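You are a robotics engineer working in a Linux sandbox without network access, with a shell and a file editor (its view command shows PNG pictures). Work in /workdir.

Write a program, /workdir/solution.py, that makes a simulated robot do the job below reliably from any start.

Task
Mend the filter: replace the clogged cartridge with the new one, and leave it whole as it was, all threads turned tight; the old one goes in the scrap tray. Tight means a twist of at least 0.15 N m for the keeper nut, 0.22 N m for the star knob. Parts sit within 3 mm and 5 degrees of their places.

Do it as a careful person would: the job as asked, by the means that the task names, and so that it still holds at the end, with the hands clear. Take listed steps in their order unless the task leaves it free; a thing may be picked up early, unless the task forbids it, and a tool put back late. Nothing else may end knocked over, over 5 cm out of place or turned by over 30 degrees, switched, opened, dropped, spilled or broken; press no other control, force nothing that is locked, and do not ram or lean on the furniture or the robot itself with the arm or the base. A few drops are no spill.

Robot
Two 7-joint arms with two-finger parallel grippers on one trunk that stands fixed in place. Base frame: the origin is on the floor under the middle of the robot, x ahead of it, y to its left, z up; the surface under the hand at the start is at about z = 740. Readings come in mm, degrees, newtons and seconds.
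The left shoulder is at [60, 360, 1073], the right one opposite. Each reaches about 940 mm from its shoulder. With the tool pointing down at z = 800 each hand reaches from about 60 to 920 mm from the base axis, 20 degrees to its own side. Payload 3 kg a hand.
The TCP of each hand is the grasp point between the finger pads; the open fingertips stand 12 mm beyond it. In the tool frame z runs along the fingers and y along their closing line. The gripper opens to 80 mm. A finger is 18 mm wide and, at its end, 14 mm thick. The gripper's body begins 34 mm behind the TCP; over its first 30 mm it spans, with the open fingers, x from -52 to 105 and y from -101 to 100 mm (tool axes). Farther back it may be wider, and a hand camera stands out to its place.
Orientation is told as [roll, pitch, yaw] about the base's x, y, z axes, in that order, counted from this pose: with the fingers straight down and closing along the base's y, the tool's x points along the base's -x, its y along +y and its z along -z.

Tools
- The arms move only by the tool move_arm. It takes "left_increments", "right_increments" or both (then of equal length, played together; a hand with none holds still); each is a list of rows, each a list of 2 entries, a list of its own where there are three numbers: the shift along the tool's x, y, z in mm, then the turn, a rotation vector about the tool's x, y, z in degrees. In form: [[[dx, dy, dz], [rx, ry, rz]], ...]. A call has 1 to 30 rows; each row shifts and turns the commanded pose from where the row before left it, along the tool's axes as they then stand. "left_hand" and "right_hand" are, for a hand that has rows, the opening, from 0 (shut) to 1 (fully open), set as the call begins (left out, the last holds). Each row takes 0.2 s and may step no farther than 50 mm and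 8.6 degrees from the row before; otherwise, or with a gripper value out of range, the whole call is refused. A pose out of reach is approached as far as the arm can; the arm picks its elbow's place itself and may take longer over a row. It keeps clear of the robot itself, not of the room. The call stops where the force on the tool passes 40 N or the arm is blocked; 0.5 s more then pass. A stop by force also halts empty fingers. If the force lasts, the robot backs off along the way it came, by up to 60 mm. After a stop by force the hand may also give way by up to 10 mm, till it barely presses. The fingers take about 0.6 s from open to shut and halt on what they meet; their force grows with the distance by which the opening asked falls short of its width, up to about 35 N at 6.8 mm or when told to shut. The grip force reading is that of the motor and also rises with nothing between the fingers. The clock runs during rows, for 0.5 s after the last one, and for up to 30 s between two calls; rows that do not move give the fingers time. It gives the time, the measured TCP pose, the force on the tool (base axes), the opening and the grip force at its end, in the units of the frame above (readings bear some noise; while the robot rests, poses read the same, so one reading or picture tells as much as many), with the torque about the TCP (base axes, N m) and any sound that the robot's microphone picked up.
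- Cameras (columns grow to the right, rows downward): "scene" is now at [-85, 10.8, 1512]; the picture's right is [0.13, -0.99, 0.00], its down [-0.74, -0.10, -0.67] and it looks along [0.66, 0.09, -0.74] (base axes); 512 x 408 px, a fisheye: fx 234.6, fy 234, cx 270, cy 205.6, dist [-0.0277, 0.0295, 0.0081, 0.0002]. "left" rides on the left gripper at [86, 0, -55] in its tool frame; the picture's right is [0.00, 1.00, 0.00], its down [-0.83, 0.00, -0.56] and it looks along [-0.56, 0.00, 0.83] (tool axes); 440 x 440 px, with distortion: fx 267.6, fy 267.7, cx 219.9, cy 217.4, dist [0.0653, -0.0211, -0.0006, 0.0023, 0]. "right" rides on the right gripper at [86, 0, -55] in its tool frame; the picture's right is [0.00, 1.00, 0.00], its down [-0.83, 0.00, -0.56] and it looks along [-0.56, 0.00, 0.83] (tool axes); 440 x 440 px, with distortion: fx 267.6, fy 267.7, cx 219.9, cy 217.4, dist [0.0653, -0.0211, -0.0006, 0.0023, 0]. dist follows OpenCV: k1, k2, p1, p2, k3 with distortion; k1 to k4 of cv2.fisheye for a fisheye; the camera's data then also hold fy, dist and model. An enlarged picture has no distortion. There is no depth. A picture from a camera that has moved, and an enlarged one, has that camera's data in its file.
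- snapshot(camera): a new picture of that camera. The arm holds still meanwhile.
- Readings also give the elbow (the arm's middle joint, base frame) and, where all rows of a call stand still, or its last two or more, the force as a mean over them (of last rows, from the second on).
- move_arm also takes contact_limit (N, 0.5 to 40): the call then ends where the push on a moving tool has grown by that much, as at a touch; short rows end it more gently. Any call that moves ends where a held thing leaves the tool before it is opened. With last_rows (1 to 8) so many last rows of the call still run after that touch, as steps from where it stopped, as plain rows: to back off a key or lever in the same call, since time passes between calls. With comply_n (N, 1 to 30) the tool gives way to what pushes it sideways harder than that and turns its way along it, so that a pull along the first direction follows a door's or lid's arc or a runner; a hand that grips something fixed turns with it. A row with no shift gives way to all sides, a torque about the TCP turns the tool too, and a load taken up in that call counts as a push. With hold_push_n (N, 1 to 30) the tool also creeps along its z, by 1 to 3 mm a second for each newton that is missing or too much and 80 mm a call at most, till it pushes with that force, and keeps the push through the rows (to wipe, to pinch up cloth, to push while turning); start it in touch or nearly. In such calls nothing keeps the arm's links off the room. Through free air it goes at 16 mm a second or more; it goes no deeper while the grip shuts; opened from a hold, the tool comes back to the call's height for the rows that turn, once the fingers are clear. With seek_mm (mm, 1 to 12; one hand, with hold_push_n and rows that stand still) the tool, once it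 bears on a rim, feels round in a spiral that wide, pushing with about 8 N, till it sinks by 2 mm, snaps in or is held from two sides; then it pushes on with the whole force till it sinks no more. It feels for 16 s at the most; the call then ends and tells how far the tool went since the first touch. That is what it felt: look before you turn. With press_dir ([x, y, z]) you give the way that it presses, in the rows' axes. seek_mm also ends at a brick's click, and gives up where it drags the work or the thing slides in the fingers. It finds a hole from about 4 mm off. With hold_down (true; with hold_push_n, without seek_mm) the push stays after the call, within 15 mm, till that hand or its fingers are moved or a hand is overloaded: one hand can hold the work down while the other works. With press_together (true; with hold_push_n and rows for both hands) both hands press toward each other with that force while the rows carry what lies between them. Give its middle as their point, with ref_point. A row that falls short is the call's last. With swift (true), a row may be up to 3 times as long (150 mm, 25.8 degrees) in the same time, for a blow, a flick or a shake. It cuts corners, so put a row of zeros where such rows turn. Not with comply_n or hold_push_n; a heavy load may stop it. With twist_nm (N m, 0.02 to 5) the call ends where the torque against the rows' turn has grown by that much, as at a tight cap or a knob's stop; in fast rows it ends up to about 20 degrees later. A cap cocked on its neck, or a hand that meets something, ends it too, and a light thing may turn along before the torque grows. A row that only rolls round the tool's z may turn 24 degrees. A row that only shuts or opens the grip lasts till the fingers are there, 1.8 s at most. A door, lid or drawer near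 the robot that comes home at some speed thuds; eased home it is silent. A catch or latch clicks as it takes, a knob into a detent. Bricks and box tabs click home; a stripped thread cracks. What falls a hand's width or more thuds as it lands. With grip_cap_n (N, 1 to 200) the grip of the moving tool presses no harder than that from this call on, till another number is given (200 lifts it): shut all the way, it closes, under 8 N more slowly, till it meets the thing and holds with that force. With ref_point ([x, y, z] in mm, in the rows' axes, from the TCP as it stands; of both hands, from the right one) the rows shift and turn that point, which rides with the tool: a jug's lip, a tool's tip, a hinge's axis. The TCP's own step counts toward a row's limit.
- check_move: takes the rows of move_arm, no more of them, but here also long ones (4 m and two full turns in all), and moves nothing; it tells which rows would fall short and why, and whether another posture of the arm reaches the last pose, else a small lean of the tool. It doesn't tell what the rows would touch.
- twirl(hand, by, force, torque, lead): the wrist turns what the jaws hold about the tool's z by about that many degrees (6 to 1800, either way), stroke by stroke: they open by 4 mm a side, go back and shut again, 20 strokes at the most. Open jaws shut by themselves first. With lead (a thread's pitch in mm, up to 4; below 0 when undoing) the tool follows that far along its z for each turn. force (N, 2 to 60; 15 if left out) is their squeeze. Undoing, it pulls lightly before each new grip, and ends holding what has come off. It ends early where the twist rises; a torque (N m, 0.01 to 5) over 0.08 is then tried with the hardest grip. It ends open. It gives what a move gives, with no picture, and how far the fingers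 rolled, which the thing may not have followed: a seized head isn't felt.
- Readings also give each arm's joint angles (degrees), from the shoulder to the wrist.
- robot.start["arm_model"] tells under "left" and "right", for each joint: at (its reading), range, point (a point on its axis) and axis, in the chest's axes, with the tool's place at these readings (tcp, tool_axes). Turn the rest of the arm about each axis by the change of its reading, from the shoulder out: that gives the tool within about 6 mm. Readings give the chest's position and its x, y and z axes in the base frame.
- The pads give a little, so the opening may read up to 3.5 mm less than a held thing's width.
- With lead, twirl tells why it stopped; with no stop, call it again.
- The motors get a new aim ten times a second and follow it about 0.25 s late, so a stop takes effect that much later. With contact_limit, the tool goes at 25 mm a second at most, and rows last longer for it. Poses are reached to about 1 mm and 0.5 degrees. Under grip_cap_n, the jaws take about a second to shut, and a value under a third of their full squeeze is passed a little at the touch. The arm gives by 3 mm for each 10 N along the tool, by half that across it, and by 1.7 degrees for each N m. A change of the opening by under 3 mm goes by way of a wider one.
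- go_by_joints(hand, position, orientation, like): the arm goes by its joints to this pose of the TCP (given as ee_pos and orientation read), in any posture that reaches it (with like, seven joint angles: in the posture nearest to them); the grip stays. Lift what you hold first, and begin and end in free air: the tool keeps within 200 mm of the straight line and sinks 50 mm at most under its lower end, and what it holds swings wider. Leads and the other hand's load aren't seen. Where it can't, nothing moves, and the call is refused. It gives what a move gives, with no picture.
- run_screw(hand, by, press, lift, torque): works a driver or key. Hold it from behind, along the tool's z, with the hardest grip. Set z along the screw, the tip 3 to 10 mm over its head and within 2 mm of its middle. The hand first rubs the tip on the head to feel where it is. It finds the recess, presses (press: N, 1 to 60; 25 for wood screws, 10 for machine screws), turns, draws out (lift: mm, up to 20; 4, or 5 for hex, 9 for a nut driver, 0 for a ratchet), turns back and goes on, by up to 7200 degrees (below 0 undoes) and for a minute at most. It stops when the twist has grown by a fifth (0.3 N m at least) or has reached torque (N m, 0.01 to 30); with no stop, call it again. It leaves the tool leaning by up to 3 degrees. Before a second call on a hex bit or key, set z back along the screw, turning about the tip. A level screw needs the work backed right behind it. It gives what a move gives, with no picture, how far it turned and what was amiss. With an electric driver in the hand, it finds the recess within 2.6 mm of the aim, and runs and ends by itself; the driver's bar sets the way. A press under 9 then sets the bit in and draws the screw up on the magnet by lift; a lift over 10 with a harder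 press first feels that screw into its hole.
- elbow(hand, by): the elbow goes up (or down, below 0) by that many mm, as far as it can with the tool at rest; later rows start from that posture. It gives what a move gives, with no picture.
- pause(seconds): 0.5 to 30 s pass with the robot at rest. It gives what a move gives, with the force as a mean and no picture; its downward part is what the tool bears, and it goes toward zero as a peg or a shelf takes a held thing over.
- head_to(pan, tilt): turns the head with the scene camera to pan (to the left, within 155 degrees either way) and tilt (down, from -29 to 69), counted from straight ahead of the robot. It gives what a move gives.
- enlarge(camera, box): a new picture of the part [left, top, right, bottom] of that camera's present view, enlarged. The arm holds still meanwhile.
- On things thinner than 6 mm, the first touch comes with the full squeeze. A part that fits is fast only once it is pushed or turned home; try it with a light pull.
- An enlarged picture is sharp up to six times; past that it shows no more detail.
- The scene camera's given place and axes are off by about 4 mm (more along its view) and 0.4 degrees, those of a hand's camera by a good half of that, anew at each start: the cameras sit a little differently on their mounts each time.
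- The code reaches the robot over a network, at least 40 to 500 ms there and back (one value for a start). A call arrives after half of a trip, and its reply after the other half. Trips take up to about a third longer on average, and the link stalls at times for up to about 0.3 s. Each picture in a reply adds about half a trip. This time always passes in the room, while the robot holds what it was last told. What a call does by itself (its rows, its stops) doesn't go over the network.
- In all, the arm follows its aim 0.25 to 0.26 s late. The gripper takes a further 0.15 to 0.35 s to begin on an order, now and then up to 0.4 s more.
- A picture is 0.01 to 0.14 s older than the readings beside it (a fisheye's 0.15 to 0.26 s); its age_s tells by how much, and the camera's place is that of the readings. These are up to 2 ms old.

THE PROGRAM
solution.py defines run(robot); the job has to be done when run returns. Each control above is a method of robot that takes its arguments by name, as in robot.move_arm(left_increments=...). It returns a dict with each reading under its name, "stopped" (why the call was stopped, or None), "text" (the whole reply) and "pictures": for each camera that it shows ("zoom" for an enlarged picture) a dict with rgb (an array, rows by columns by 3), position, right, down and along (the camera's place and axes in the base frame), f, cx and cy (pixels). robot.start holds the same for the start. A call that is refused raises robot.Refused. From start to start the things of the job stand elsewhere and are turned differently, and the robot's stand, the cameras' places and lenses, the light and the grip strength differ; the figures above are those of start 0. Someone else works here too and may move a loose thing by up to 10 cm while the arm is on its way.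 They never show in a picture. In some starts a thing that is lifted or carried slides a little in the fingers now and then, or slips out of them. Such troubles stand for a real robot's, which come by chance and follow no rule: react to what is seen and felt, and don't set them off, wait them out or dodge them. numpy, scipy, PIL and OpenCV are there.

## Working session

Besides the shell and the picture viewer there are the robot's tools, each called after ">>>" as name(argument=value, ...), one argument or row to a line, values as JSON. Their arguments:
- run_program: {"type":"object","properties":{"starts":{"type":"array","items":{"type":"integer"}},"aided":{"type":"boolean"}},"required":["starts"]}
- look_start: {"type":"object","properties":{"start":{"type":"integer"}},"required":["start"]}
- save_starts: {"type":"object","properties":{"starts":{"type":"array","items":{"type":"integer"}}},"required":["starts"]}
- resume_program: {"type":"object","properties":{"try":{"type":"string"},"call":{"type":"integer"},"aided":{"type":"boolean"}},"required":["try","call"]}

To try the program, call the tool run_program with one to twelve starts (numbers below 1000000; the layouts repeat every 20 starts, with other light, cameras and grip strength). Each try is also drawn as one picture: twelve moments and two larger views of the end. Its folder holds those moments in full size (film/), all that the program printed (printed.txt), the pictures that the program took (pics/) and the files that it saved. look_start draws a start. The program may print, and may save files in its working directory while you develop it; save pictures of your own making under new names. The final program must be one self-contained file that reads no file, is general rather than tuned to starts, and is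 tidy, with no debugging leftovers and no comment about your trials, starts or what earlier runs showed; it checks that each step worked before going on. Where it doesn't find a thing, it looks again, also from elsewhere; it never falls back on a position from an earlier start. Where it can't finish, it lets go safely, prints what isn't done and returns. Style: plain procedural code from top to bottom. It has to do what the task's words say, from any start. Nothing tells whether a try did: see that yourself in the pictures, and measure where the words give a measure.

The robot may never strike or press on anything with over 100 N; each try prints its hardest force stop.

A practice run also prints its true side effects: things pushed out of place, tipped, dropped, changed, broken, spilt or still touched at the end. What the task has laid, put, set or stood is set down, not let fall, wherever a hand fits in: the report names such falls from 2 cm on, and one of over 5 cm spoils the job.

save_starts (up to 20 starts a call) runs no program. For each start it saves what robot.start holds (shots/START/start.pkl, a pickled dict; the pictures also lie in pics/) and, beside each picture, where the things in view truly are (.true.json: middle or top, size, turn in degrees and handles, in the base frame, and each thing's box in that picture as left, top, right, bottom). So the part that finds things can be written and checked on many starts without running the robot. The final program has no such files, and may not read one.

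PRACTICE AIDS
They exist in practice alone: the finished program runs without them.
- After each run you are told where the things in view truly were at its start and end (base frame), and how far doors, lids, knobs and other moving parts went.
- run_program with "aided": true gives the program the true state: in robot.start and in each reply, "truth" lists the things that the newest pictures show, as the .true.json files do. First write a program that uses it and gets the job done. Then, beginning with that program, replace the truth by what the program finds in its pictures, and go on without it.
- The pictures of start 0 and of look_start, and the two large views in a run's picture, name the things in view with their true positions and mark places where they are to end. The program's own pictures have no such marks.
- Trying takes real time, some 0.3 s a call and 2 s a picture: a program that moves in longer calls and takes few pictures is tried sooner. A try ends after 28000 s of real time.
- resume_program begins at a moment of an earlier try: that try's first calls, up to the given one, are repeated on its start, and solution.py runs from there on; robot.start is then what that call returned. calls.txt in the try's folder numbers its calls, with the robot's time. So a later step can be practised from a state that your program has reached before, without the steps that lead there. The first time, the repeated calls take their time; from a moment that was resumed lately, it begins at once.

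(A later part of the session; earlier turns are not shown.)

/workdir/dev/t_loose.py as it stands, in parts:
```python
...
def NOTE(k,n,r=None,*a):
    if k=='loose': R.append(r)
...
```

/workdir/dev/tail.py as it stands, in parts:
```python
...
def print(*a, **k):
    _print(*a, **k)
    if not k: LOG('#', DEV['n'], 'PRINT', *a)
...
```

```bash
cd /workdir && sed -n 1000,1460p solution.py
```

```text
    job["held"] = dict(name=name, hand=hand, span=span, foot=centre - middle(name) * axis, axis=axis)


def pick_up(job, name, working):
    """Lift a loose part, with a last look from just over it. Tells whether there is such a grasp."""
    def lift(option):
        lowest = hand_points(option["hand"], option["aim"], hand_shape(option["opening"]))[:, 2].min()
        return hull_points(name, foot, axis)[:, 2].max() + 14 - lowest

    for _ in range(6):
        locate(job, name)
        foot, axis = job["where"][name]
        if working and tilt_of(axis) > 1:
            return False
        grasps = working_grasps(job, name, foot) if working else any_grasps(job, name)
        grasp = take_up(job, ranked(job, grasps, name, 2 if working and PARTS[name]["pitch"] else 1), lift)
        if grasp is None:
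            return False
        hand = grasp["hand"]
        if not look_again(job, name, look(job, hand)):
            continue
        new_foot, new_axis = job["where"][name]
        shift = new_foot - foot + middle(name) * (new_axis - axis)
        if np.linalg.norm(shift) > 5 or abs(new_axis @ axis) < np.cos(np.radians(5)):
            continue
        aim = grasp["aim"] + np.r_[shift, 0, 0, 0]
        settle(job, hand, raised(aim, lift(grasp)), 1.5)
        if feel_down(job, hand, aim, limit=5, leeway=3):
            aim[2] = hand_pose(job, hand)[2] + 1.5
        settle(job, hand, aim, 1)
        close_on(job, hand, name, grasp["span"])
        look_in_hand(job, resting=True)
        follow(job, hand, raised(hand_pose(job, hand), 25), SLOW_SPEED)
        return True
    raise Trouble(f"the hand could not get round the {name}")


def upright_pitch(job):
    """The hand's pitch at which the held part stands upright."""
    axis = job["held"]["axis"]
    return float(np.degrees(np.arctan2(axis[0], -axis[2]))) if abs(axis[1]) < 0.7 else 90.0


def resting_aim(job, spot, pitch, yaw):
    """The hand's pose at which the held part rests on the spot."""
    aim = np.array([0, 0, 0, 0, pitch, yaw], float)
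    points = hull_points(job["held"]["name"], *held_pose(job, aim))
    return aim + np.r_[spot - at_height(points.mean(0), points[:, 2].min()), 0, 0, 0]


def placings(job, spot):
    """Ways to stand the held part on the spot or, if its grasp allows none, to lay it there handily."""
    held, pitch, options = job["held"], upright_pitch(job), []
    hand, now = held["hand"], hand_pose(job, held["hand"])
    for cost, yaw in any_yaws(hand, spot, now[5] + np.arange(0, 360, 20)):
        if abs(pitch) < 80:
            outward = np.sin(np.radians(pitch)) * heading(yaw) @ unit(spot - shoulder(hand))
            choices = [(abs(yaw - now[5]) / 60 + 2 * max(outward, 0) + less, pitch - less * np.sign(pitch))
                       for less in ((0, 5, 10) if abs(pitch) > 30 else (0,))]
        else:
            axis = held_pose(job, np.r_[now[:5], yaw])[1]
            choices = [(-4 * axis @ heading(110 * SIDE[hand]), now[4])]
        options += [dict(cost=cost / 2 + more, hand=hand, aim=resting_aim(job, spot, lean, yaw), spot=spot,
                         opening=held["span"] + 20) for more, lean in choices]
    return options


def free_spots(job, name):
    """Spots with room for the part, best first: the new cartridge before the filter, the others beside that lane."""
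    room = CELL * distance_transform_edt((height_map(job) == 0) & (depth_in_tray(job, GRID) < 0))
    inland = CELL * distance_transform_edt(np.pad(job["top"], 1))[1:-1, 1:-1]
    good = (room > radius(name) + 40 + 0.6 * height(name)) & (inland > 110) & (apart(GRID, job["rod"]) > 150)
    for aim in job["shunned"]:
        good &= apart(GRID, aim) > 90
    spots, side = GRID[::5, ::5][good[::5, ::5]] + job["table"] * UP, SIDE[job["worker"][name]]
    if name == "new cartridge":
        return spots[np.argsort(apart(spots, job["rod"] - [175, 0, 0]))]
    aside = 125 + radius(name)
    astray = side * (spots - job["rod"])[:, 1] < aside
    return spots[np.argsort(apart(spots, job["rod"] + [-160, side * aside, 0]) + 300 * astray)]


def set_down(job, option):
    """From over the option's aim, lower the held part till it rests, let go and see where it is."""
    name, hand, pitch = job["held"]["name"], option["hand"], upright_pitch(job)
    look_in_hand(job)
    swing = upright_pitch(job) - pitch if abs(pitch) < 80 else 0
    aim = resting_aim(job, option["spot"], np.clip(option["aim"][4] + swing, -45, 70), option["aim"][5])
    settle(job, hand, raised(aim, HOVER), 3)
    feel_down(job, hand, aim, limit=3, leeway=7, beyond=10)
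    foot, axis = held_pose(job)
    job["where"][name] = foot, UP if tilt_of(axis) < 30 else axis
    let_go(job, hand, option["opening"])
    follow(job, hand, raised(hand_pose(job, hand), 50), SLOW_SPEED)
    if not look_again(job, name, look(job, hand)):
        raise Trouble(f"the {name} does not show where it was set down")


def park(job):
    """Set the held part down on the table where its own hand can take it up again."""
    name = job["held"]["name"]
    spots = (spot for spot in free_spots(job, name) if len(ranked(job, working_grasps(job, name, spot), least_room=3)) > 2)
    for spot in itertools.islice(spots, 0, 60, 6):
        option = take_up(job, ranked(job, placings(job, spot), least_room=2), lambda option: HOVER)
        if option:
            return set_down(job, option)
    raise Trouble(f"there is no place to set the {name} down")


def hover_over_tray(job):
    """Bring the held part over the tray and see that this is still there; gives the way to set it down."""
    hand = job["held"]["hand"]
    for _ in range(4):
        centre, yaw = job["tray"]
        # Near the wall on the hand's side, the box under the palm stays outside the tray.
        spot = centre + 17 * heading(yaw + 90 * SIDE[hand]) + TRAY_FLOOR * UP
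        aim = resting_aim(job, spot, upright_pitch(job), yaw + 90 * SIDE[hand])
        go(job, hand, raised(aim, HOVER))
        score, seen_centre, seen_yaw = fit_tray(job, look(job, hand))
        if score > 0.15 and apart(seen_centre, centre) < 10 and abs(seen_yaw - yaw) < 12:
            return dict(hand=hand, aim=aim, spot=spot + seen_centre - centre, opening=job["held"]["span"] + 16)
        find_tray(job)
    raise Trouble("the hand did not get over the scrap tray")


def move_aside(job, name):
    """Take a loose part with whichever hand gets at it, and set it down in the open."""
    if not pick_up(job, name, working=False):
        raise Trouble(f"neither hand can get at the {name}")
    park(job)


def fetch(job, name):
    """Get a loose part into its own hand, held as the rod needs it."""
    for _ in range(4):
        if pick_up(job, name, working=True):
            return
        move_aside(job, name)
    raise Trouble(f"the {name} could not be stood up")


# ---------------------------------------------------------------- work on the rod

def rod_aim(job, name, level, yaw):
    """The hand's pose for the part with its foot at that level on the rod."""
    return np.r_[at_height(job["rod"], level + PARTS[name]["hold"]), 0, PARTS[name]["pitch"], yaw]


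def rod_yaw(job, name):
    """The best yaw at which the part's hand reaches along the whole rod."""
    hand, levels = job["worker"][name], (seat(job, name)[2], job["table"] + ROD_TOP + 20)
    for spare, (_, yaw) in itertools.product((25, 0), working_yaws(job, name, job["rod"])):
        if all(in_reach(hand, rod_aim(job, name, level, yaw), spare) for level in levels):
            return yaw
    raise Trouble(f"the filter is too far away for the {hand} hand")


def reach_round(job, name):
    """Bring the open fingers round a part on the rod."""
    hand, level = job["worker"][name], job["where"][name][0][2]
    aim = rod_aim(job, name, level if level > seat(job, name)[2] + 3 else seat(job, name)[2], rod_yaw(job, name))
    before = aim + np.r_[BACK_OFF * heading(aim[5]) * (aim[4] > 55), 0, 0, 0]
    go(job, hand, raised(before, 32), width(name) + 22)
    settle(job, hand, raised(before, 32), 1.5)
    if follow(job, hand, np.array([before, aim]), FEEL_SPEED, contact_limit=6):
        raise Trouble(f"the hand met something on its way to the {name}")
    settle(job, hand, aim)
    return aim


def slide(job, level, lowering):
    """Move the held part along the rod; tells whether its foot got to the level.

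    Where it catches, it is tried again a little aside; where it stays caught, the hand feels round for the way down.
    """
    hand, name = job["held"]["hand"], job["held"]["name"]
    yaw, way = hand_pose(job, hand)[5], -1 if lowering else 1
    nudges = [np.zeros(3)] * 2 + [r * heading(yaw + a) for r in (1.2, 2.4) for a in (0, 180, 90, 270, 45, 225, 135, 315)]

    def aim_at(z):
        return resting_aim(job, at_height(job["rod"], z) + nudge, upright_pitch(job), yaw)

    for count, nudge in enumerate(nudges if lowering else nudges[:6]):
        if count:
            back = held_pose(job)[0][2] - 3 * way
            follow(job, hand, aim_at(back), FEEL_SPEED)
            settle(job, hand, aim_at(back))
        start, end = held_pose(job)[0][2], level - 5 * lowering
        for z in np.linspace(start, end, int(abs(end - start) / 45) + 2)[1:]:
            if follow(job, hand, aim_at(z), FEEL_SPEED, contact_limit=6 if lowering else 14):
                break
        if lowering and count % 3 == 1 and held_pose(job)[0][2] > max(start - 4.5, level + 2.5):
            down = -UP @ tool_axes(hand_pose(job, hand)[3:])
            play(job, hand, [STILL] * 5, hold_push_n=6, seek_mm=4, press_dir=down.tolist())
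        short = way * (level - held_pose(job)[0][2])
        # A leaning hand's camera looks straight down on the part, and cannot see that it hangs lower.
        if short < (10 if lowering and count >= 5 and PARTS[name]["pitch"] else 2.5):
            return True
        if count == 0 and lowering:
            look_in_hand(job)
    return False


def lift_off(job):
    """Draw the held part off the rod, if it is on it; tells whether it is free."""
    foot, clear = held_pose(job)[0], job["table"] + ROD_TOP + OVER_ROD
    return apart(foot, job["rod"]) > 10 or foot[2] > clear or slide(job, clear, lowering=False)


def feel_level(job, name):
    """With the open fingers round a part on the rod: touch its top on both sides of the rod, and note its level."""
    hand, pitch = job["worker"][name], PARTS[name]["pitch"]
    level, yaw = job["where"].pop(name)[0][2], hand_pose(job, hand)[5]
    job["last seen"][name] = job["rod"]
    reach = height(name) + 12 * np.cos(np.radians(pitch)) + 9 * np.sin(np.radians(pitch))
    over, under = (np.r_[at_height(job["rod"], z + reach), 0, pitch, yaw] for z in (level + 10, seat(job, name)[2] - 6))
    follow(job, hand, over, SLOW_SPEED)
    play(job, hand, [STILL], 17)
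    touched = follow(job, hand, under, FEEL_SPEED, contact_limit=3)
    level = hand_pose(job, hand)[2] - reach
    follow(job, hand, over, SLOW_SPEED)
    let_go(job, hand, width(name) + 22)
    if not touched:
        raise Trouble(f"the {name} is not to be felt on the rod")
    job["where"][name] = at_height(job["rod"], level), UP
    return level - seat(job, name)[2]


def stroke_ends(job, hand, aim):
    """The lowest and the highest yaw between which the hand can turn a part on the rod."""
    if aim[4] == 0:
        return bearing(aim[:3] - shoulder(hand)) - 30 * SIDE[hand] + np.array([-100, 100])
    ends = []
    for way, far in ((SIDE[hand], 135 * SIDE[hand]), (-SIDE[hand], 45 * SIDE[hand])):
        for yaw in np.append(np.arange(far, aim[5], -5 * way), aim[5]):
            beyond = np.r_[aim[:5], yaw + 5 * way]
            if in_reach(hand, beyond) and passable(job, hand, np.linspace(aim, beyond, 8)):
                break
        ends.append(yaw)
    return np.sort(ends)


def stroke(job, hand, name, opening, degrees, rate, before=0.0, after=0.0, **limits):
    """Set the fingers, then turn about the rod by rate a row, rising by before and by after."""
    up = UP @ tool_axes([0, PARTS[name]["pitch"], 0]).round(9)
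    rows = [STILL] * (1 if opening else 2) + [[(before * up).tolist(), [0, 0, 0]]]
    rows += [[[0, 0, 0], (share * degrees * up).tolist()] for share in eased(abs(degrees) / rate)]
    job["yaw"][hand] = hand_pose(job, hand)[5] + degrees / 2
    stopped = play(job, hand, rows + [[(after * up).tolist(), [0, 0, 0]]], opening, **limits)
    if not opening and reading(job, hand, "opening") < width(name) - 6:
        job["last seen"][name] = job["where"].pop(name)[0]
        raise Trouble(f"the fingers lost the {name}")
    return stopped


def unscrew(job, name, aim):
    """Undo the part stroke by stroke, till it follows a light pull."""
    part, hand = PARTS[name], job["worker"][name]
    low, high = stroke_ends(job, hand, aim)
    rate, lead = 7.5 if part["pitch"] else 20, part["lead"] * (high - low) / 360
    top = seat(job, name)[2] + part["thread"] + part["hold"]
    aim[5] = low
    for _ in range(int(2 * part["thread"] / lead)):
        settle(job, hand, aim, 1)
        start = hand_pose(job, hand)[2]
        stroke(job, hand, name, 0, high - low, rate, after=lead + 3)
        pulled = hand_pose(job, hand)
        if pulled[2] > start + lead + 1 or reading(job, hand, "ft_force")[2] > -1.5:
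            follow(job, hand, raised(pulled, 5), FEEL_SPEED)
            if hand_pose(job, hand)[2] > pulled[2] + 2 and reading(job, hand, "ft_force")[2] > -6:
                job["where"][name] = at_height(job["rod"], hand_pose(job, hand)[2] - part["hold"]), UP
                return
        stroke(job, hand, name, width(name) + 14, low - high, rate, before=-3)
        aim[2] = min(aim[2] + lead, top)
        job["where"][name] = at_height(job["rod"], aim[2] - part["hold"]), UP
    raise Trouble(f"the {name} does not come off its thread")


def feel_tight(job, hand, name, span, wanted):
    """Shut the fingers and turn on in small steps; gives the twist that three readings have reached."""
    up, twists = UP @ tool_axes([0, PARTS[name]["pitch"], 0]), [0.0] * 3
    play(job, hand, [STILL, STILL], 0)
    for _ in range(int(min(span, 66) / 3)):
        play(job, hand, [[[0, 0, 0], (-1.5 * up).tolist()]] * 2)
        twists.append(abs(reading(job, hand, "wrist_torque")[2]))
        for _ in range(3):
            act(job, "pause", seconds=0.5)
            twists.append(abs(reading(job, hand, "wrist_torque")[2]))
        if sorted(twists)[-3] >= wanted:
            break
    return sorted(twists)[-3]


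def screw_on(job, name, aim):
    """Run the part down its thread stroke by stroke and turn it tight, with a margin."""
    part, hand = PARTS[name], job["worker"][name]
    low, high = stroke_ends(job, hand, aim)
    lead, opening = part["lead"] * (high - low) / 360, width(name) + 14
    bottom, margin = seat(job, name)[2] + part["hold"], 0.16
    aim[5] = high
    for _ in range(int(2 * part["thread"] / lead)):
        settle(job, hand, aim, 1)
        if stroke(job, hand, name, 0, low - high, 6 if part["pitch"] else 9, before=-lead - 1, twist_nm=0.15):
            play(job, hand, [STILL], opening)
            settle(job, hand, aim)
            twist = feel_tight(job, hand, name, high - low, part["tight"] + margin)
            play(job, hand, [STILL], opening)
            if twist >= part["tight"] + margin:
                print(f"The {name} is tight: {twist:.2f} N m.")
                return
            if twist > part["tight"]:
                margin = max(margin - 0.05, 0.06)
        else:
            stroke(job, hand, name, opening, high - low, 7.5 if part["pitch"] else 20, before=1)
        aim[2] = max(aim[2] - lead, bottom)
    raise Trouble(f"the {name} does not get tight")


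def pull_off(job, name):
    """Take a part off the rod and keep it in the hand. First note how the camera sees one that the rod centres."""
    part, hand, aim = PARTS[name], job["worker"][name], reach_round(job, name)
    if (hand, part["pitch"]) not in job["sighting"]:
        shift = seen_shift(job, hand, name, seat(job, name), UP, resting=True)
        job["sighting"][hand, part["pitch"]] = np.clip(shift, -1.5, 1.5) * [1, 0, 1]
    if "lead" in part:
        unscrew(job, name, aim)
    close_on(job, hand, name, width(name))
    if not lift_off(job):
        raise Trouble(f"the {name} is caught on the rod")


def slip_on(job, name):
    """Bring the held part over the rod, lower it as far as it goes without turning, and let go."""
    part, hand, yaw = PARTS[name], job["worker"][name], rod_yaw(job, name)
    over = job["rod"] + (ROD_TOP + OVER_ROD) * UP
    go(job, hand, resting_aim(job, over - [85, 0, 0], upright_pitch(job), yaw))
    look_in_hand(job)
    aim = resting_aim(job, over, upright_pitch(job), yaw)
    off = aim - rod_aim(job, name, over[2], yaw)
    if apart(off, [0, 0]) > 5 or off[2] < -2.5 or abs(off[4]) > 3:
        raise Trouble(f"the {name} has shifted in the fingers")
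    go(job, hand, aim)
    settle(job, hand, raised(aim, 8 - OVER_ROD), 0.4)
    if not slide(job, seat(job, name)[2] + part.get("thread", 0), lowering=True):
        raise Trouble(f"the {name} does not go down the rod")
    job["where"][name], job["held"] = (at_height(job["rod"], held_pose(job)[0][2]), UP), None
    play(job, hand, [STILL, STILL], width(name) + 20)


# ---------------------------------------------------------------- the steps of the job

def measure(job, _):
    calibrate(job, survey(job))
    share_work(job)


def take_off(job, name):
    locate(job, name)
    if is_on_rod(job, name):
        pull_off(job, name)
        park(job)
    for _ in range(3):
        foot, axis = job["where"][name]
        if tilt_of(axis) < 1 and apart(foot, job["rod"]) > 100 + radius(name) and depth_in_tray(job, foot) < -50:
            return
        move_aside(job, name)


def scrap(job, name):
    locate(job, name)
    if is_on_rod(job, name):
        pull_off(job, name)
    elif not is_in_tray(job, name):
        fetch(job, name)
    if job["held"]:
        set_down(job, hover_over_tray(job))
    find_tray(job)
    if not is_in_tray(job, name):
        raise Trouble(f"the {name} is not in the tray")


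def put_on(job, name):
    locate(job, name)
    if is_on_rod(job, name):
        reach_round(job, name)
    else:
        fetch(job, name)
        slip_on(job, name)
    proud = feel_level(job, name)
    if "lead" in PARTS[name] and proud < PARTS[name]["thread"] + 3:
        screw_on(job, name, reach_round(job, name))
        proud = feel_level(job, name)
    if proud > 2.8:
        pull_off(job, name)
        raise Trouble(f"the {name} did not go home")


def recheck(job, name):
    """See that the scrapped part still lies in the tray, and bring it back if not."""
    take_stock(job)
    scrap(job, name)


def free_hand(job):
    """After a step that failed: set down what is held, or leave it on the rod, and open the fingers."""
    hand = job["busy"]
    if job["held"]:
        if lift_off(job):
            return park(job)
        job["last seen"][job["held"]["name"]] = job["rod"]
    if hand:
        let_go(job, hand, max(reading(job, hand, "opening") + 12, 46))
        act(job, "pause", seconds=2)


def carry_out(job, step, name):
    """Do a step, beginning it anew from how things then are whenever something goes wrong."""
    for attempt in range(ATTEMPTS):
        try:
            if attempt:
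                free_hand(job)
                take_stock(job)
            return step(job, name)
        except (Slipped, Trouble) as why:
            print(f"Setback: {why}.")
    raise Trouble(f"{ATTEMPTS} attempts with the {name} have failed")


def withdraw(job):
    """Leave nothing in the fingers and take the hand away."""
    for _ in range(3):
        try:
            if job["held"] or (job["busy"] and reading(job, job["busy"], "finger_force") > 5):
                free_hand(job)
            if job["busy"]:
                retire(job, job["busy"])
            return
        except (Slipped, Trouble) as why:
            print(f"While letting go: {why}.")


def run(robot):
    job = {"robot": robot, "readings": dict(robot.start), "held": None, "busy": None, "where": {}, "last seen": {},
           "shunned": [], "sighting": {}, "table": ROUGH_TABLE_HEIGHT, "bare": apart(GRID, [600, 0]) < 250,
           "yaw": dict.fromkeys(SIDE, 0.0), "bias": dict.fromkeys(SIDE, 0.0),
           "mount": {camera: np.zeros(6) for camera in ("scene", *SIDE)}}
    upper_parts = ["star knob", "sealing collar", "filter bowl", "keeper nut", "carbon block"]
    steps = [(measure, "filter"), (locate, "new cartridge")]
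    steps += [(take_off, name) for name in upper_parts] + [(scrap, "clogged cartridge")]
    steps += [(put_on, name) for name in ["new cartridge"] + upper_parts[::-1]] + [(recheck, "clogged cartridge")]
    try:
        while steps:
            carry_out(job, *steps[0])
            steps.pop(0)
        print("The filter is whole and tight, with the new cartridge; the clogged one is in the tray.")
    except Trouble as why:
        left = ", ".join(f"{step.__name__.replace('_', ' ')} the {name}" for step, name in steps)
        print(f"Stopped: {why}. Not done: {left}.")
    withdraw(job)
```

```bash
cd /workdir && sed -n 235,275p runs/022_start45/log.txt | cut -c1-260; python3 -m pyflakes solution.py
```

```text
# 236 hand clogged cartridge 0.00/0.00 [-0.3 -0.3  0.7] t0 | 0.00/0.60 [-0.1  0.1  0.7] t0 TRUE ([635.0, 150.0, 795.0], 0)
237 592.7 close_on<pull_off<scrap r [635.2, 150.2, 813.4] [-0.5, 68.3, -97.4] F [-0.6, 0.4, 1.8] Tz 0.01 op 50.8 J [29, 53, 7, 87, 105, 43, 39] 
238 595.9 slide<lift_off<pull_off r [635.3, 150.7, 855.7] [0.8, 68.3, -96.6] F [-1.0, 0.2, -0.9] Tz 0.02 op 50.8 J [28, 48, 8, 90, 104, 41, 41] 
239 599.0 slide<lift_off<pull_off r [635.5, 150.5, 897.0] [-0.2, 68.2, -97.7] F [-0.2, 0.8, -0.6] Tz -0.02 op 50.8 J [28, 43, 8, 92, 102, 41, 45] 
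240 602.2 slide<lift_off<pull_off r [635.5, 150.1, 939.8] [-0.2, 68.2, -97.6] F [0.0, 0.5, -0.7] Tz -0.01 op 50.8 J [28, 38, 8, 94, 99, 40, 49] 
241 605.3 slide<lift_off<pull_off r [636.2, 150.1, 981.5] [-0.2, 68.2, -97.7] F [-0.2, 0.1, -0.5] Tz 0.01 op 50.8 J [28, 34, 8, 95, 96, 40, 54] 
# 241 slide 0 [ 1.   -0.18  0.1 ]
243 608.9 travel<go<hover_over_tray r [648.2, -130.1, 829.8] [0.9, 68.5, -89.1] F [-0.1, 0.4, -0.8] Tz 0.01 op 50.8 J [8, 41, -1, 107, 84, 69, 33] 
# 244 tray [ 2. -5.  1.] 0.25138915908469767
# 245 hand clogged cartridge 0.00/0.00 [-0.1 -0.6  0.1] t0 | 0.00/0.83 [-0.2  0.   0.1] t0 TRUE ([648.0, -130.0, 812.0], 1)
246 610.2 settle<set_down<scrap r [650.5, -135.7, 832.4] [-0.4, 68.5, -90.4] F [-0.8, -0.1, 0.5] Tz -0.03 op 50.8 J [9, 41, -3, 106, 84, 70, 34] 
247 613.2 feel_down<set_down<scrap r [651.0, -137.0, 792.9] [-0.5, 68.0, -90.4] F [0.3, 0.2, 0.1] Tz 0.0 op 50.8 J [8, 46, -2, 104, 85, 69, 32] 
248 615.0 feel_down<set_down<scrap r [650.9, -136.8, 787.7] [-0.5, 68.1, -90.4] F [1.0, 0.0, -0.9] Tz 0.0 op 50.8 J [8, 47, -2, 103, 85, 69, 31] STOP stopped in row 6 (right hand): the force on the tool changed by as much as was asked; the 
249 616.4 let_go<set_down<scrap r [650.9, -136.8, 787.7] [-0.4, 68.1, -90.4] F [-0.3, -0.7, 0.4] Tz 0.02 op 67.6 J [8, 47, -2, 103, 85, 69, 31] 
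250 618.5 set_down<scrap r [650.5, -137.0, 837.3] [-0.4, 68.0, -90.4] F [0.2, 0.0, 0.0] Tz 0.0 op 67.6 J [8, 40, -2, 107, 83, 69, 35] 
# 251 loose clogged cartridge 0.77/0.77 [-0.   0.3  0.7] t0 | 0.34/0.34 [-0.6 -1.4  1.7] t90 | 0.34/0.34 [ 0.7 -1.4  1.7] t90 | -0.06/0.39 [-13.2  -4.6   1.7] t90 | -0.06/0.39 [-13.3  -4.5   1.7] t90 TRUE ([654.0, -136.0, 769.0], 0)
253 621.1 travel<take_up<look_at r [647.3, -263.0, 888.7] [0.7, 68.3, -89.6] F [-0.5, 0.3, -0.3] Tz -0.01 op 79.8 J [0, 33, -8, 109, 74, 80, 36] 
# 254 tray [ 1. -4.  0.] 0.5327646154053131
# 254 step put_on new cartridge t 621.1
256 625.6 travel<take_up<pick_up r [513.4, 210.4, 835.6] [-0.7, 67.8, -121.2] F [0.7, -0.1, 0.1] Tz 0.0 op 75.7 J [73, 45, -23, 102, 163, 35, 27] 
# 256 TEXT ['right hand out of reach, approached as far as the arm can: row 16 (row 16: joint 5 at its end (1 is at the shoulder); short by 5.0 mm and 1.0 degrees)']
# 256 PRINT Setback: the right arm did not get through: out of reach.
257 627.0 let_go<free_hand r [513.3, 210.4, 835.7] [-0.7, 67.8, -121.2] F [1.0, -0.3, 0.2] Tz 0.0 op 80.0 J [73, 45, -23, 102, 163, 35, 27] 
260 631.7 travel<take_up<look_at r [446.2, 106.3, 881.3] [-0.1, 67.4, -121.0] F [0.2, -1.2, -0.1] Tz 0.01 op 80.0 J [97, 30, -46, 131, 163, 44, 30] 
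# 261 loose new cartridge 0.75/0.75 [-0.8  1.1  0.7] t0 | 0.41/0.41 [-2.2  0.3  1.7] t90 | 0.41/0.41 [-2.3  0.2  1.7] t90 | 0.40/0.40 [6.3 8.6 1.7] t90 | 0.40/0.40 [6.3 8.6 1.7] t90 TRUE ([512.0, 215.0, 765.0], 0)
# 262 check passable<travel<take_up<look_at<take_stock right hand would fall short: row 1, 2, 3, 4, 5, 6, 7 (row 1: joint 5 at its end (1 is at the shoulder); short by 9.0 mm and 1.0 degrees; no clear posture reaches the last
# 263 check passable<travel<take_up<look_at<take_stock right hand would fall short: row 1, 2, 3, 4, 5, 6 (row 1: joint 5 at its end (1 is at the shoulder); short by 14.0 mm and 0.0 degrees; no clear posture reaches the last p
265 637.7 travel<take_up<look_at r [422.7, 299.4, 908.8] [0.0, -0.5, 18.1] F [-0.8, 0.1, 0.5] Tz 0.01 op 80.0 J [91, 58, -48, 69, 42, 69, 24] 
# 266 loose star knob 0.78/0.78 [ 0.5 -0.9  0.7] t0 | 0.51/0.51 [-5.6 -2.6  9.2] t90 | 0.51/0.51 [-5.6 -2.6  9.2] t90 | 0.44/0.44 [-8.   4.4  9.2] t90 | 0.44/0.44 [-8.   4.4  9.2] t90 TRUE ([479.0, 319.0, 748.0], 0)
268 639.7 travel<take_up<look_at r [343.6, 281.6, 905.9] [0.1, 0.1, 18.1] F [0.5, -0.4, -0.5] Tz 0.04 op 80.0 J [104, 50, -51, 87, 42, 63, 25] 
# 269 loose sealing collar 0.79/0.79 [-0.2 -0.7  1.2] t0 | 0.46/0.46 [-6.4 -2.8  9.6] t90 | 0.46/0.46 [-6.4 -2.8  9.6] t90 | 0.45/0.45 [-4.6 -1.4  9.6] t90 | 0.45/0.45 [-4.6 -1.4  9.6] t90 TRUE ([400.0, 299.0, 744.0], 0)
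271 645.1 travel<retire<travel r [429.3, -449.1, 1132.6] [0.3, -0.1, 0.2] F [1.4, 0.3, -0.8] Tz 0.01 op 80.0 J [122, 40, -144, 139, 23, 76, -35] 
274 652.5 travel<take_up<look_at l [559.8, 418.7, 1022.0] [-0.1, 0.2, -0.1] F [1.0, 0.4, 0.4] Tz 0.02 op 80.1 J [-1, -4, -5, 131, 0, 53, -6] 
# 275 loose filter bowl 0.82/0.82 [-0.6 -0.5  1.2] t0 | 0.40/0.40 [ 22.1   0.1 -25.3] t90 | 0.33/0.36 [ 16.7   7.3 -25.3] t90 | 0.30/0.37 [  5.9 -88.  -25.3] t90 | 0.25/0.25 [100.  -51.  -25.3] t90 | 0.37/0.38 [112.6   6.1 -25.3] t90 | 0.38/0.38 [112.6   7.8 -
277 656.7 travel<take_up<look_at l [434.5, 38.6, 908.4] [0.3, 0.3, -40.7] F [-0.1, 0.2, -0.5] Tz 0.01 op 80.1 J [22, 6, 18, 138, -3, 36, 2] 
# 278 loose keeper nut 0.74/0.74 [-0.1 -0.3  0.7] t0 | -0.02/0.39 [-18.6 -13.4   9.5] t90 | 0.36/0.36 [ 3.1 -3.9  9.5] t90 | 0.42/0.42 [-1.4 10.5  9.5] t90 | 0.36/0.36 [ 3.1 -3.9  9.5] t90 TRUE ([481.0, 0.0, 747.0], 0)
280 658.9 travel<take_up<look_at l [342.1, 6.8, 919.9] [-0.2, -0.1, -51.2] F [-0.8, -0.7, -1.0] Tz -0.01 op 80.1 J [27, -1, 24, 146, 1, 35, -1] 
# 281 loose carbon block 0.84/0.84 [-0.  -0.5  0.7] t0 | 0.47/0.47 [-4.6  4.   8.7] t90 | 0.47/0.47 [-4.7  4.   8.7] t90 | 0.47/0.47 [-4.6  4.   8.7] t90 | 0.47/0.47 [-4.7  4.   8.7] t90 TRUE ([380.0, -39.0, 758.0], 0)
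283 662.2 travel<take_up<look_at l [608.5, -97.4, 930.4] [0.0, 0.1, -39.7] F [0.5, 0.0, -0.7] Tz -0.03 op 80.1 J [27, 38, 15, 84, -11, 58, 6] 
# 284 loose clogged cartridge 0.73/0.73 [-0.4  0.3  0.7] t0 | 0.49/0.49 [ 11.9 -14.7   1.7] t90 | 0.49/0.49 [ 11.9 -14.7   1.7] t90 | 0.47/0.47 [16.2 -8.5  1.7] t90 | 0.47/0.47 [16.1 -8.6  1.7] t90 TRUE ([654.0, -136.0, 769.0], 0)
286 666.9 travel<retire<travel l [429.8, 450.7, 1132.2] [-0.4, -0.3, -0.3] F [-0.1, 0.2, -1.1] Tz 0.01 op 80.1 J [-4, -32, -8, 140, -4, 71, -10] 
python3.13: No module named pyflakes
```

```bash
cd /workdir && cat dev/build.py && python3 - <<'E'
import ast,re
s=open('solution.py').read()
t=ast.parse(s)
names=[]
for n in t.body:
    if isinstance(n,(ast.FunctionDef,ast.ClassDef)): names.append(n.name)
    elif isinstance(n,ast.Assign):
        for x in ast.walk(n.targets[0]):
            if isinstance(x,ast.Name): names.append(x.id)
    elif isinstance(n,(ast.Import,ast.ImportFrom)):
        names+= [a.asname or a.name for a in n.names]
loads={x.id for x in ast.walk(t) if isinstance(x,ast.Name) and isinstance(x.ctx,ast.Load)}
print('unused',[n for n in names if n not in loads])
print('dups',[n for n in set(names) if names.count(n)>1])
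for f in t.body:
    if isinstance(f,ast.FunctionDef):
        st={x.id for x in ast.walk(f) if isinstance(x,ast.Name) and isinstance(x.ctx,ast.Store)}|{a.arg for a in f.args.args}
        ld={x.id for x in ast.walk(f) if isinstance(x,ast.Name) and isinstance(x.ctx,ast.Load)}
        u=st-ld-{'_'}
        if u: print(f.name,u)
print(max(len(l) for l in s.splitlines()), re.findall(r'truth|open\(|NOTE|start \d|trial\w* run',s))
print(len(re.findall(r'\n\n\n\n',s)))
E
```

```text
import glob,sys,re
s=''.join(open(f).read() for f in sorted(glob.glob('/workdir/dev/p[0-9]_*.py')))
if len(sys.argv)>1:
    s+=open('/workdir/dev/tail.py').read()+''.join(open(f).read() for f in sys.argv[2:])
else:
    s=''.join(l for l in s.splitlines(True) if not l.strip().startswith('NOTE('))
open('/workdir/solution.py','w').write(s); compile(s,'s','exec'); print(len(s.splitlines()),'lines')
unused []
dups []
123 []
1
```

```bash
cd /workdir && python3 - <<'E'
p='dev/build.py'
s=open(p).read()
s=s.replace("open('/workdir/solution.py','w')","s=re.sub(r'\\n{4,}','\\n\\n\\n',s)\nopen('/workdir/solution.py','w')")
open(p,'w').write(s)
E
python3 dev/build.py && cp solution.py dev/good_022.py && tail -5 solution.py
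```

```text
1457 lines
        print("The filter is whole and tight, with the new cartridge; the clogged one is in the tray.")
    except Trouble as why:
        left = ", ".join(f"{step.__name__.replace('_', ' ')} the {name}" for step, name in steps)
        print(f"Stopped: {why}. Not done: {left}.")
    withdraw(job)
```

>>> run_program(
  starts=[100,101,102,103,104,105,106,107,108,109],
)

```text
start 100: the program ran to its end; ended at 1446 s after 645 calls; force stops 0; side effects: none; picture: runs/023_start100/film.png
truly, at the start (base frame, mm): new cartridge middle [655.0, 234.0, 765.0], turned 123.0 degrees; carbon block middle [685.0, 0.0, 838.0], turned -90.0 degrees; filter bowl middle [685.0, 0.0, 833.0], turned -90.0 degrees; sealing collar middle [685.0, 0.0, 901.0], turned -90.0 degrees; star knob middle [685.0, 0.0, 914.0], turned -90.0 degrees; clogged cartridge middle [685.0, 0.0, 795.0], turned -90.0 degrees; scrap top [700.0, -270.0, 744.0], turned -90.0 degrees; scrap tray middle [700.0, -270.0, 752.0], turned -90.0 degrees
truly, at the end (base frame, mm): new cartridge middle [685.0, 0.0, 795.0], turned 123.0 degrees; carbon block middle [685.0, 0.0, 838.0], turned -90.0 degrees; filter bowl middle [685.0, 0.0, 833.0], turned -114.0 degrees; star knob middle [685.0, 0.0, 914.0], turned -78.0 degrees; clogged cartridge middle [699.0, -286.0, 769.0], turned -83.0 degrees; scrap top [700.0, -270.0, 744.0], turned -90.0 degrees
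The keeper nut is tight: 0.34 N m.
The star knob is tight: 0.39 N m.
The filter is whole and tight, with the new cartridge; the clogged one is in the tray.

start 101: the program ran to its end; ended at 1563 s after 755 calls; force stops 0; side effects: none; picture: runs/023_start101/film.png
truly, at the start (base frame, mm): new cartridge middle [714.0, 367.0, 765.0], turned 49.0 degrees; carbon block middle [685.0, 50.0, 838.0], turned -90.0 degrees; filter bowl middle [685.0, 50.0, 833.0], turned -90.0 degrees; sealing collar middle [685.0, 50.0, 901.0], turned -90.0 degrees; keeper nut middle [685.0, 50.0, 863.0], turned -90.0 degrees; star knob middle [685.0, 50.0, 914.0], turned -90.0 degrees; clogged cartridge middle [685.0, 50.0, 795.0], turned -90.0 degrees; scrap top [700.0, -220.0, 744.0], turned -90.0 degrees; scrap tray middle [700.0, -220.0, 752.0], turned -90.0 degrees
truly, at the end (base frame, mm): new cartridge middle [685.0, 51.0, 795.0], turned 64.0 degrees; carbon block middle [685.0, 50.0, 838.0], turned -87.0 degrees; filter bowl middle [685.0, 50.0, 833.0], turned -113.0 degrees; sealing collar middle [684.0, 50.0, 901.0], turned -64.0 degrees; star knob middle [685.0, 50.0, 914.0], turned -86.0 degrees; clogged cartridge middle [700.0, -236.0, 769.0], turned -79.0 degrees; scrap top [700.0, -220.0, 744.0], turned -90.0 degrees
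Setback: the new cartridge slipped out of the fingers.
The keeper nut is tight: 0.33 N m.
Setback: the sealing collar slipped out of the fingers.
The star knob is tight: 0.40 N m.
The filter is whole and tight, with the new cartridge; the clogged one is in the tray.

start 102: the program ran to its end; ended at 1534 s after 629 calls; force stops 0; side effects: none; picture: runs/023_start102/film.png
truly, at the start (base frame, mm): new cartridge middle [711.0, 149.0, 765.0], turned -49.0 degrees; carbon block middle [685.0, 50.0, 838.0], turned -90.0 degrees; filter bowl middle [685.0, 50.0, 833.0], turned -90.0 degrees; sealing collar middle [685.0, 50.0, 901.0], turned -90.0 degrees; star knob middle [685.0, 50.0, 914.0], turned -90.0 degrees; clogged cartridge middle [685.0, 50.0, 795.0], turned -90.0 degrees; scrap top [700.0, -220.0, 744.0], turned -90.0 degrees
truly, at the end (base frame, mm): new cartridge middle [684.0, 50.0, 795.0], turned -34.0 degrees; carbon block middle [684.0, 51.0, 838.0], turned -90.0 degrees; filter bowl middle [685.0, 49.0, 833.0], turned -117.0 degrees; star knob middle [685.0, 50.0, 914.0], turned -96.0 degrees; clogged cartridge middle [700.0, -237.0, 769.0], turned -83.0 degrees; scrap top [700.0, -220.0, 744.0], turned -90.0 degrees
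The keeper nut is tight: 0.33 N m.
The star knob is tight: 0.42 N m.
The filter is whole and tight, with the new cartridge; the clogged one is in the tray.

start 103: the program ran to its end; ended at 1417 s after 616 calls; force stops 0; side effects: none; picture: runs/023_start103/film.png
truly, at the start (base frame, mm): new cartridge middle [744.0, 147.0, 765.0], turned -101.0 degrees; carbon block middle [685.0, 0.0, 838.0], turned -90.0 degrees; filter bowl middle [685.0, 0.0, 833.0], turned -90.0 degrees; sealing collar middle [685.0, 0.0, 901.0], turned -90.0 degrees; star knob middle [685.0, 0.0, 914.0], turned -90.0 degrees; clogged cartridge middle [685.0, 0.0, 795.0], turned -90.0 degrees; scrap top [700.0, -270.0, 744.0], turned -90.0 degrees
truly, at the end (base frame, mm): new cartridge middle [685.0, -1.0, 795.0], turned -100.0 degrees; carbon block middle [686.0, 0.0, 838.0], turned -91.0 degrees; filter bowl middle [685.0, 0.0, 833.0], turned -114.0 degrees; star knob middle [685.0, 0.0, 914.0], turned -94.0 degrees; clogged cartridge middle [700.0, -287.0, 769.0], turned -82.0 degrees; scrap top [700.0, -270.0, 744.0], turned -90.0 degrees
The keeper nut is tight: 0.39 N m.
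The star knob is tight: 0.38 N m.
The filter is whole and tight, with the new cartridge; the clogged one is in the tray.

start 104: the program ran to its end; ended at 1556 s after 685 calls; force stops 0; side effects: none; picture: runs/023_start104/film.png
truly, at the start (base frame, mm): new cartridge middle [678.0, 385.0, 765.0], turned -104.0 degrees; carbon block middle [685.0, 100.0, 838.0], turned -90.0 degrees; filter bowl middle [685.0, 100.0, 833.0], turned -90.0 degrees; sealing collar middle [685.0, 100.0, 901.0], turned -90.0 degrees; keeper nut middle [685.0, 100.0, 863.0], turned -90.0 degrees; star knob middle [685.0, 100.0, 914.0], turned -90.0 degrees; clogged cartridge middle [685.0, 100.0, 795.0], turned -90.0 degrees; scrap top [700.0, -170.0, 744.0], turned -90.0 degrees; scrap tray middle [700.0, -170.0, 752.0], turned -90.0 degrees
truly, at the end (base frame, mm): new cartridge middle [686.0, 100.0, 795.0], turned -105.0 degrees; carbon block middle [686.0, 101.0, 838.0], turned -90.0 degrees; filter bowl middle [685.0, 100.0, 833.0], turned -120.0 degrees; star knob middle [685.0, 100.0, 914.0], turned -83.0 degrees; clogged cartridge middle [701.0, -184.0, 769.0], turned -83.0 degrees; scrap top [700.0, -170.0, 744.0], turned -90.0 degrees
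The keeper nut is tight: 0.40 N m.
Setback: the sealing collar slipped out of the fingers.
The star knob is tight: 0.41 N m.
The filter is whole and tight, with the new cartridge; the clogged one is in the tray.

start 105: the program ran to its end; ended at 1550 s after 730 calls; force stops 0; side effects: none; picture: runs/023_start105/film.png
truly, at the start (base frame, mm): new cartridge middle [512.0, 215.0, 765.0], turned -130.0 degrees; carbon block middle [635.0, 150.0, 838.0], turned -90.0 degrees; filter bowl middle [635.0, 150.0, 833.0], turned -90.0 degrees; sealing collar middle [635.0, 150.0, 901.0], turned -90.0 degrees; star knob middle [635.0, 150.0, 914.0], turned -90.0 degrees; clogged cartridge middle [635.0, 150.0, 795.0], turned -90.0 degrees; scrap top [650.0, -120.0, 744.0], turned -90.0 degrees; scrap tray middle [650.0, -120.0, 752.0], turned -90.0 degrees
truly, at the end (base frame, mm): new cartridge middle [636.0, 150.0, 795.0], turned -100.0 degrees; carbon block middle [636.0, 149.0, 838.0], turned -90.0 degrees; filter bowl middle [635.0, 149.0, 833.0], turned -116.0 degrees; star knob middle [635.0, 150.0, 914.0], turned -89.0 degrees; clogged cartridge middle [649.0, -137.0, 769.0], turned -83.0 degrees; scrap top [650.0, -120.0, 744.0], turned -90.0 degrees
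Setback: the filter bowl slipped out of the fingers.
Setback: the new cartridge slipped out of the fingers.
The keeper nut is tight: 0.33 N m.
The star knob is tight: 0.40 N m.
The filter is whole and tight, with the new cartridge; the clogged one is in the tray.

start 106: the program ran to its end; ended at 1392 s after 593 calls; force stops 0; side effects: none; picture: runs/023_start106/film.png
truly, at the start (base frame, mm): new cartridge middle [625.0, 236.0, 765.0], turned -62.0 degrees; carbon block middle [635.0, 50.0, 838.0], turned -90.0 degrees; filter bowl middle [635.0, 50.0, 833.0], turned -90.0 degrees; sealing collar middle [635.0, 50.0, 901.0], turned -90.0 degrees; star knob middle [635.0, 50.0, 914.0], turned -90.0 degrees; clogged cartridge middle [635.0, 50.0, 795.0], turned -90.0 degrees; scrap top [650.0, -220.0, 744.0], turned -90.0 degrees; leaflet middle [836.0, 374.0, 873.0], turned -76.0 degrees
truly, at the end (base frame, mm): new cartridge middle [634.0, 51.0, 795.0], turned -61.0 degrees; carbon block middle [635.0, 50.0, 838.0], turned -90.0 degrees; filter bowl middle [635.0, 51.0, 833.0], turned -121.0 degrees; star knob middle [635.0, 50.0, 914.0], turned -83.0 degrees; clogged cartridge middle [651.0, -235.0, 769.0], turned -82.0 degrees; scrap top [650.0, -220.0, 744.0], turned -90.0 degrees
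The keeper nut is tight: 0.38 N m.
The star knob is tight: 0.39 N m.
The filter is whole and tight, with the new cartridge; the clogged one is in the tray.

start 107: the program ran to its end; ended at 1689 s after 726 calls; force stops 0; side effects: none; picture: runs/023_start107/film.png
truly, at the start (base frame, mm): new cartridge middle [812.0, 176.0, 765.0], turned -159.0 degrees; carbon block middle [735.0, 50.0, 838.0], turned -90.0 degrees; filter bowl middle [735.0, 50.0, 833.0], turned -90.0 degrees; sealing collar middle [735.0, 50.0, 901.0], turned -90.0 degrees; star knob middle [735.0, 50.0, 914.0], turned -90.0 degrees; clogged cartridge middle [735.0, 50.0, 795.0], turned -90.0 degrees; scrap top [750.0, -220.0, 744.0], turned -90.0 degrees; scrap tray middle [750.0, -220.0, 752.0], turned -90.0 degrees
truly, at the end (base frame, mm): new cartridge middle [734.0, 50.0, 795.0], turned 86.0 degrees; carbon block middle [736.0, 50.0, 838.0], turned -92.0 degrees; filter bowl middle [735.0, 50.0, 833.0], turned -116.0 degrees; sealing collar middle [735.0, 51.0, 901.0], turned -114.0 degrees; star knob middle [735.0, 50.0, 914.0], turned -100.0 degrees; clogged cartridge middle [750.0, -235.0, 769.0], turned -82.0 degrees; scrap top [750.0, -220.0, 744.0], turned -90.0 degrees
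Setback: the new cartridge slipped out of the fingers.
The keeper nut is tight: 0.42 N m.
The star knob is tight: 0.38 N m.
The filter is whole and tight, with the new cartridge; the clogged one is in the tray.

start 108: the program ran to its end; ended at 1632 s after 756 calls; force stops 0; side effects: none; picture: runs/023_start108/film.png
truly, at the start (base frame, mm): new cartridge middle [792.0, 146.0, 765.0], turned 12.0 degrees; carbon block middle [635.0, 50.0, 838.0], turned -90.0 degrees; filter bowl middle [635.0, 50.0, 833.0], turned -90.0 degrees; sealing collar middle [635.0, 50.0, 901.0], turned -90.0 degrees; star knob middle [635.0, 50.0, 914.0], turned -90.0 degrees; clogged cartridge middle [635.0, 50.0, 795.0], turned -90.0 degrees; scrap top [650.0, -220.0, 744.0], turned -90.0 degrees; scrap tray middle [650.0, -220.0, 752.0], turned -90.0 degrees
truly, at the end (base frame, mm): new cartridge middle [635.0, 50.0, 795.0], turned 12.0 degrees; carbon block middle [634.0, 50.0, 838.0], turned -83.0 degrees; filter bowl middle [635.0, 49.0, 833.0], turned -116.0 degrees; star knob middle [635.0, 50.0, 914.0], turned -80.0 degrees; clogged cartridge middle [653.0, -234.0, 769.0], turned -83.0 degrees; scrap top [650.0, -220.0, 744.0], turned -90.0 degrees
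The keeper nut is tight: 0.35 N m.
Setback: the sealing collar slipped out of the fingers.
The star knob is tight: 0.38 N m.
The filter is whole and tight, with the new cartridge; the clogged one is in the tray.

start 109: the program ran to its end; ended at 1474 s after 636 calls; force stops 0; side effects: none; picture: runs/023_start109/film.png
truly, at the start (base frame, mm): new cartridge middle [627.0, 226.0, 765.0], turned -162.0 degrees; carbon block middle [635.0, 50.0, 838.0], turned -90.0 degrees; filter bowl middle [635.0, 50.0, 833.0], turned -90.0 degrees; sealing collar middle [635.0, 50.0, 901.0], turned -90.0 degrees; star knob middle [635.0, 50.0, 914.0], turned -90.0 degrees; clogged cartridge middle [635.0, 50.0, 795.0], turned -90.0 degrees; scrap top [650.0, -220.0, 744.0], turned -90.0 degrees; scrap tray middle [650.0, -220.0, 752.0], turned -90.0 degrees
truly, at the end (base frame, mm): new cartridge middle [636.0, 51.0, 795.0], turned -154.0 degrees; carbon block middle [635.0, 51.0, 838.0], turned -85.0 degrees; filter bowl middle [635.0, 49.0, 833.0], turned -122.0 degrees; star knob middle [635.0, 50.0, 914.0], turned -88.0 degrees; clogged cartridge middle [653.0, -234.0, 769.0], turned -82.0 degrees; scrap top [650.0, -220.0, 744.0], turned -90.0 degrees
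The keeper nut is tight: 0.31 N m.
The star knob is tight: 0.41 N m.
The filter is whole and tight, with the new cartridge; the clogged one is in the tray.
```

View /workdir/runs/023_start105/film.png

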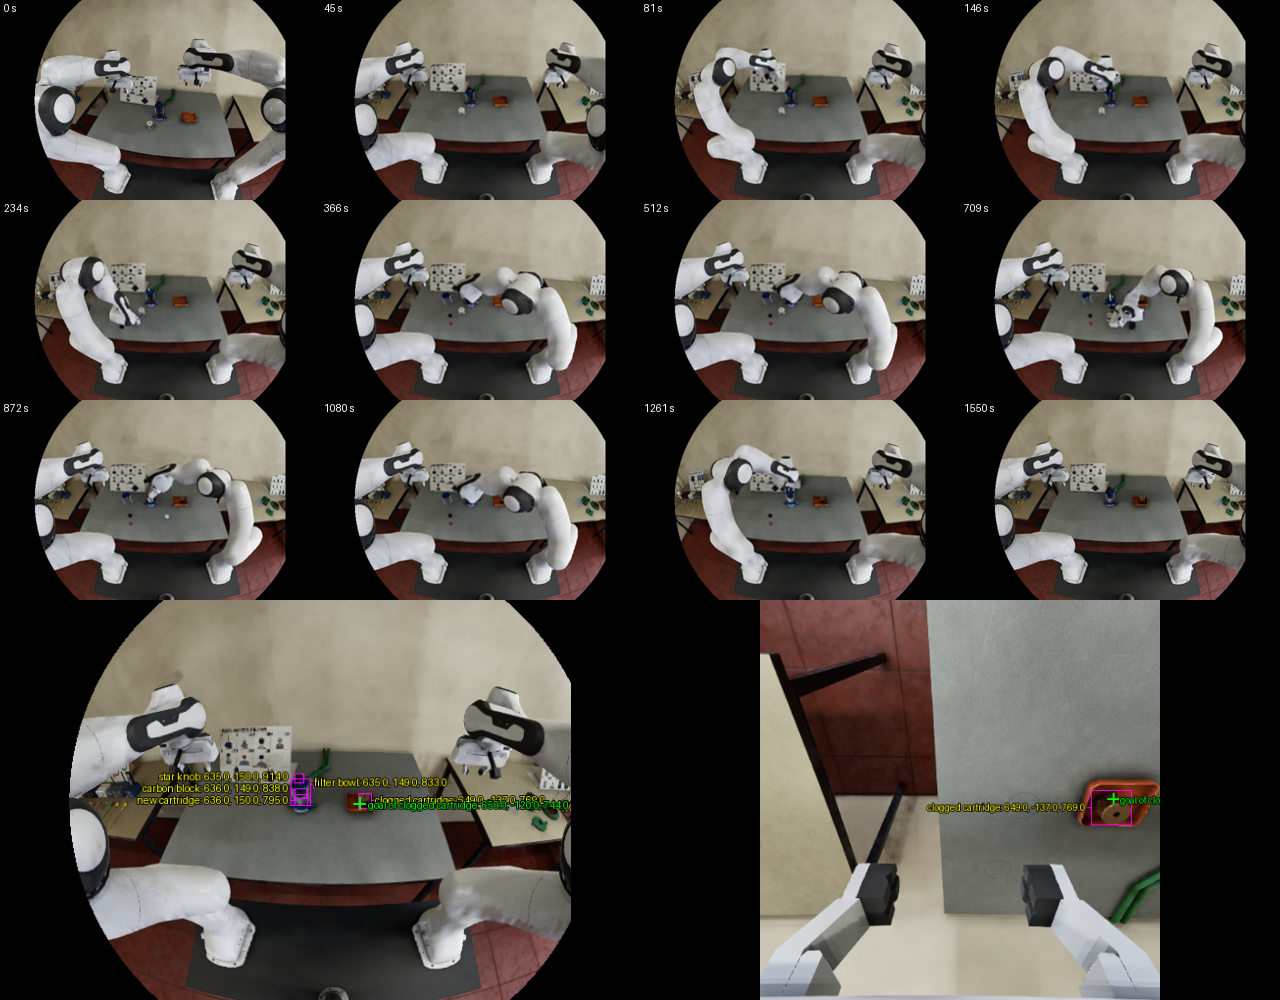

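```bash
cd /workdir && ls runs/023_start105 runs/023_start105/film && cat runs/023_start105/printed.txt && ls runs/023_start105/pics | tail -8
```

```text
runs/023_start105:
calls.txt
film
film.png
pics
printed.txt
solution.py

runs/023_start105/film:
00_0s.png
01_45s.png
02_81s.png
03_146s.png
04_234s.png
05_366s.png
06_512s.png
07_709s.png
08_872s.png
09_1080s.png
10_1261s.png
11_1550s.png
Setback: the filter bowl slipped out of the fingers.
Setback: the new cartridge slipped out of the fingers.
The keeper nut is tight: 0.33 N m.
The star knob is tight: 0.40 N m.
The filter is whole and tight, with the new cartridge; the clogged one is in the tray.
684_left.json
684_left.png
689_left.json
689_left.png
787_left.json
787_left.png
790_left.json
790_left.png
```

```bash
cd /workdir && python3 - <<'E'
import glob,os
from PIL import Image,ImageDraw
fs=sorted(glob.glob('runs/023_start100/pics/*left.png'))
print(len(fs),[os.path.basename(f)[:3] for f in fs])
sel=fs[:3]+fs[-13:]
W=Image.new('RGB',(4*440,4*440))
for i,f in enumerate(sel):
    im=Image.open(f).convert('RGB');ImageDraw.Draw(im).text((3,3),os.path.basename(f),fill='yellow');W.paste(im,(i%4*440,i//4*440))
W.save('/tmp/bowl_sheet.png')
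E
```

```text
33 ['000', '043', '047', '050', '054', '057', '061', '064', '068', '072', '075', '085', '128', '134', '145', '151', '166', '171', '314', '319', '324', '329', '510', '514', '519', '527', '539', '543', '547', '552', '569', '573', '577']
```

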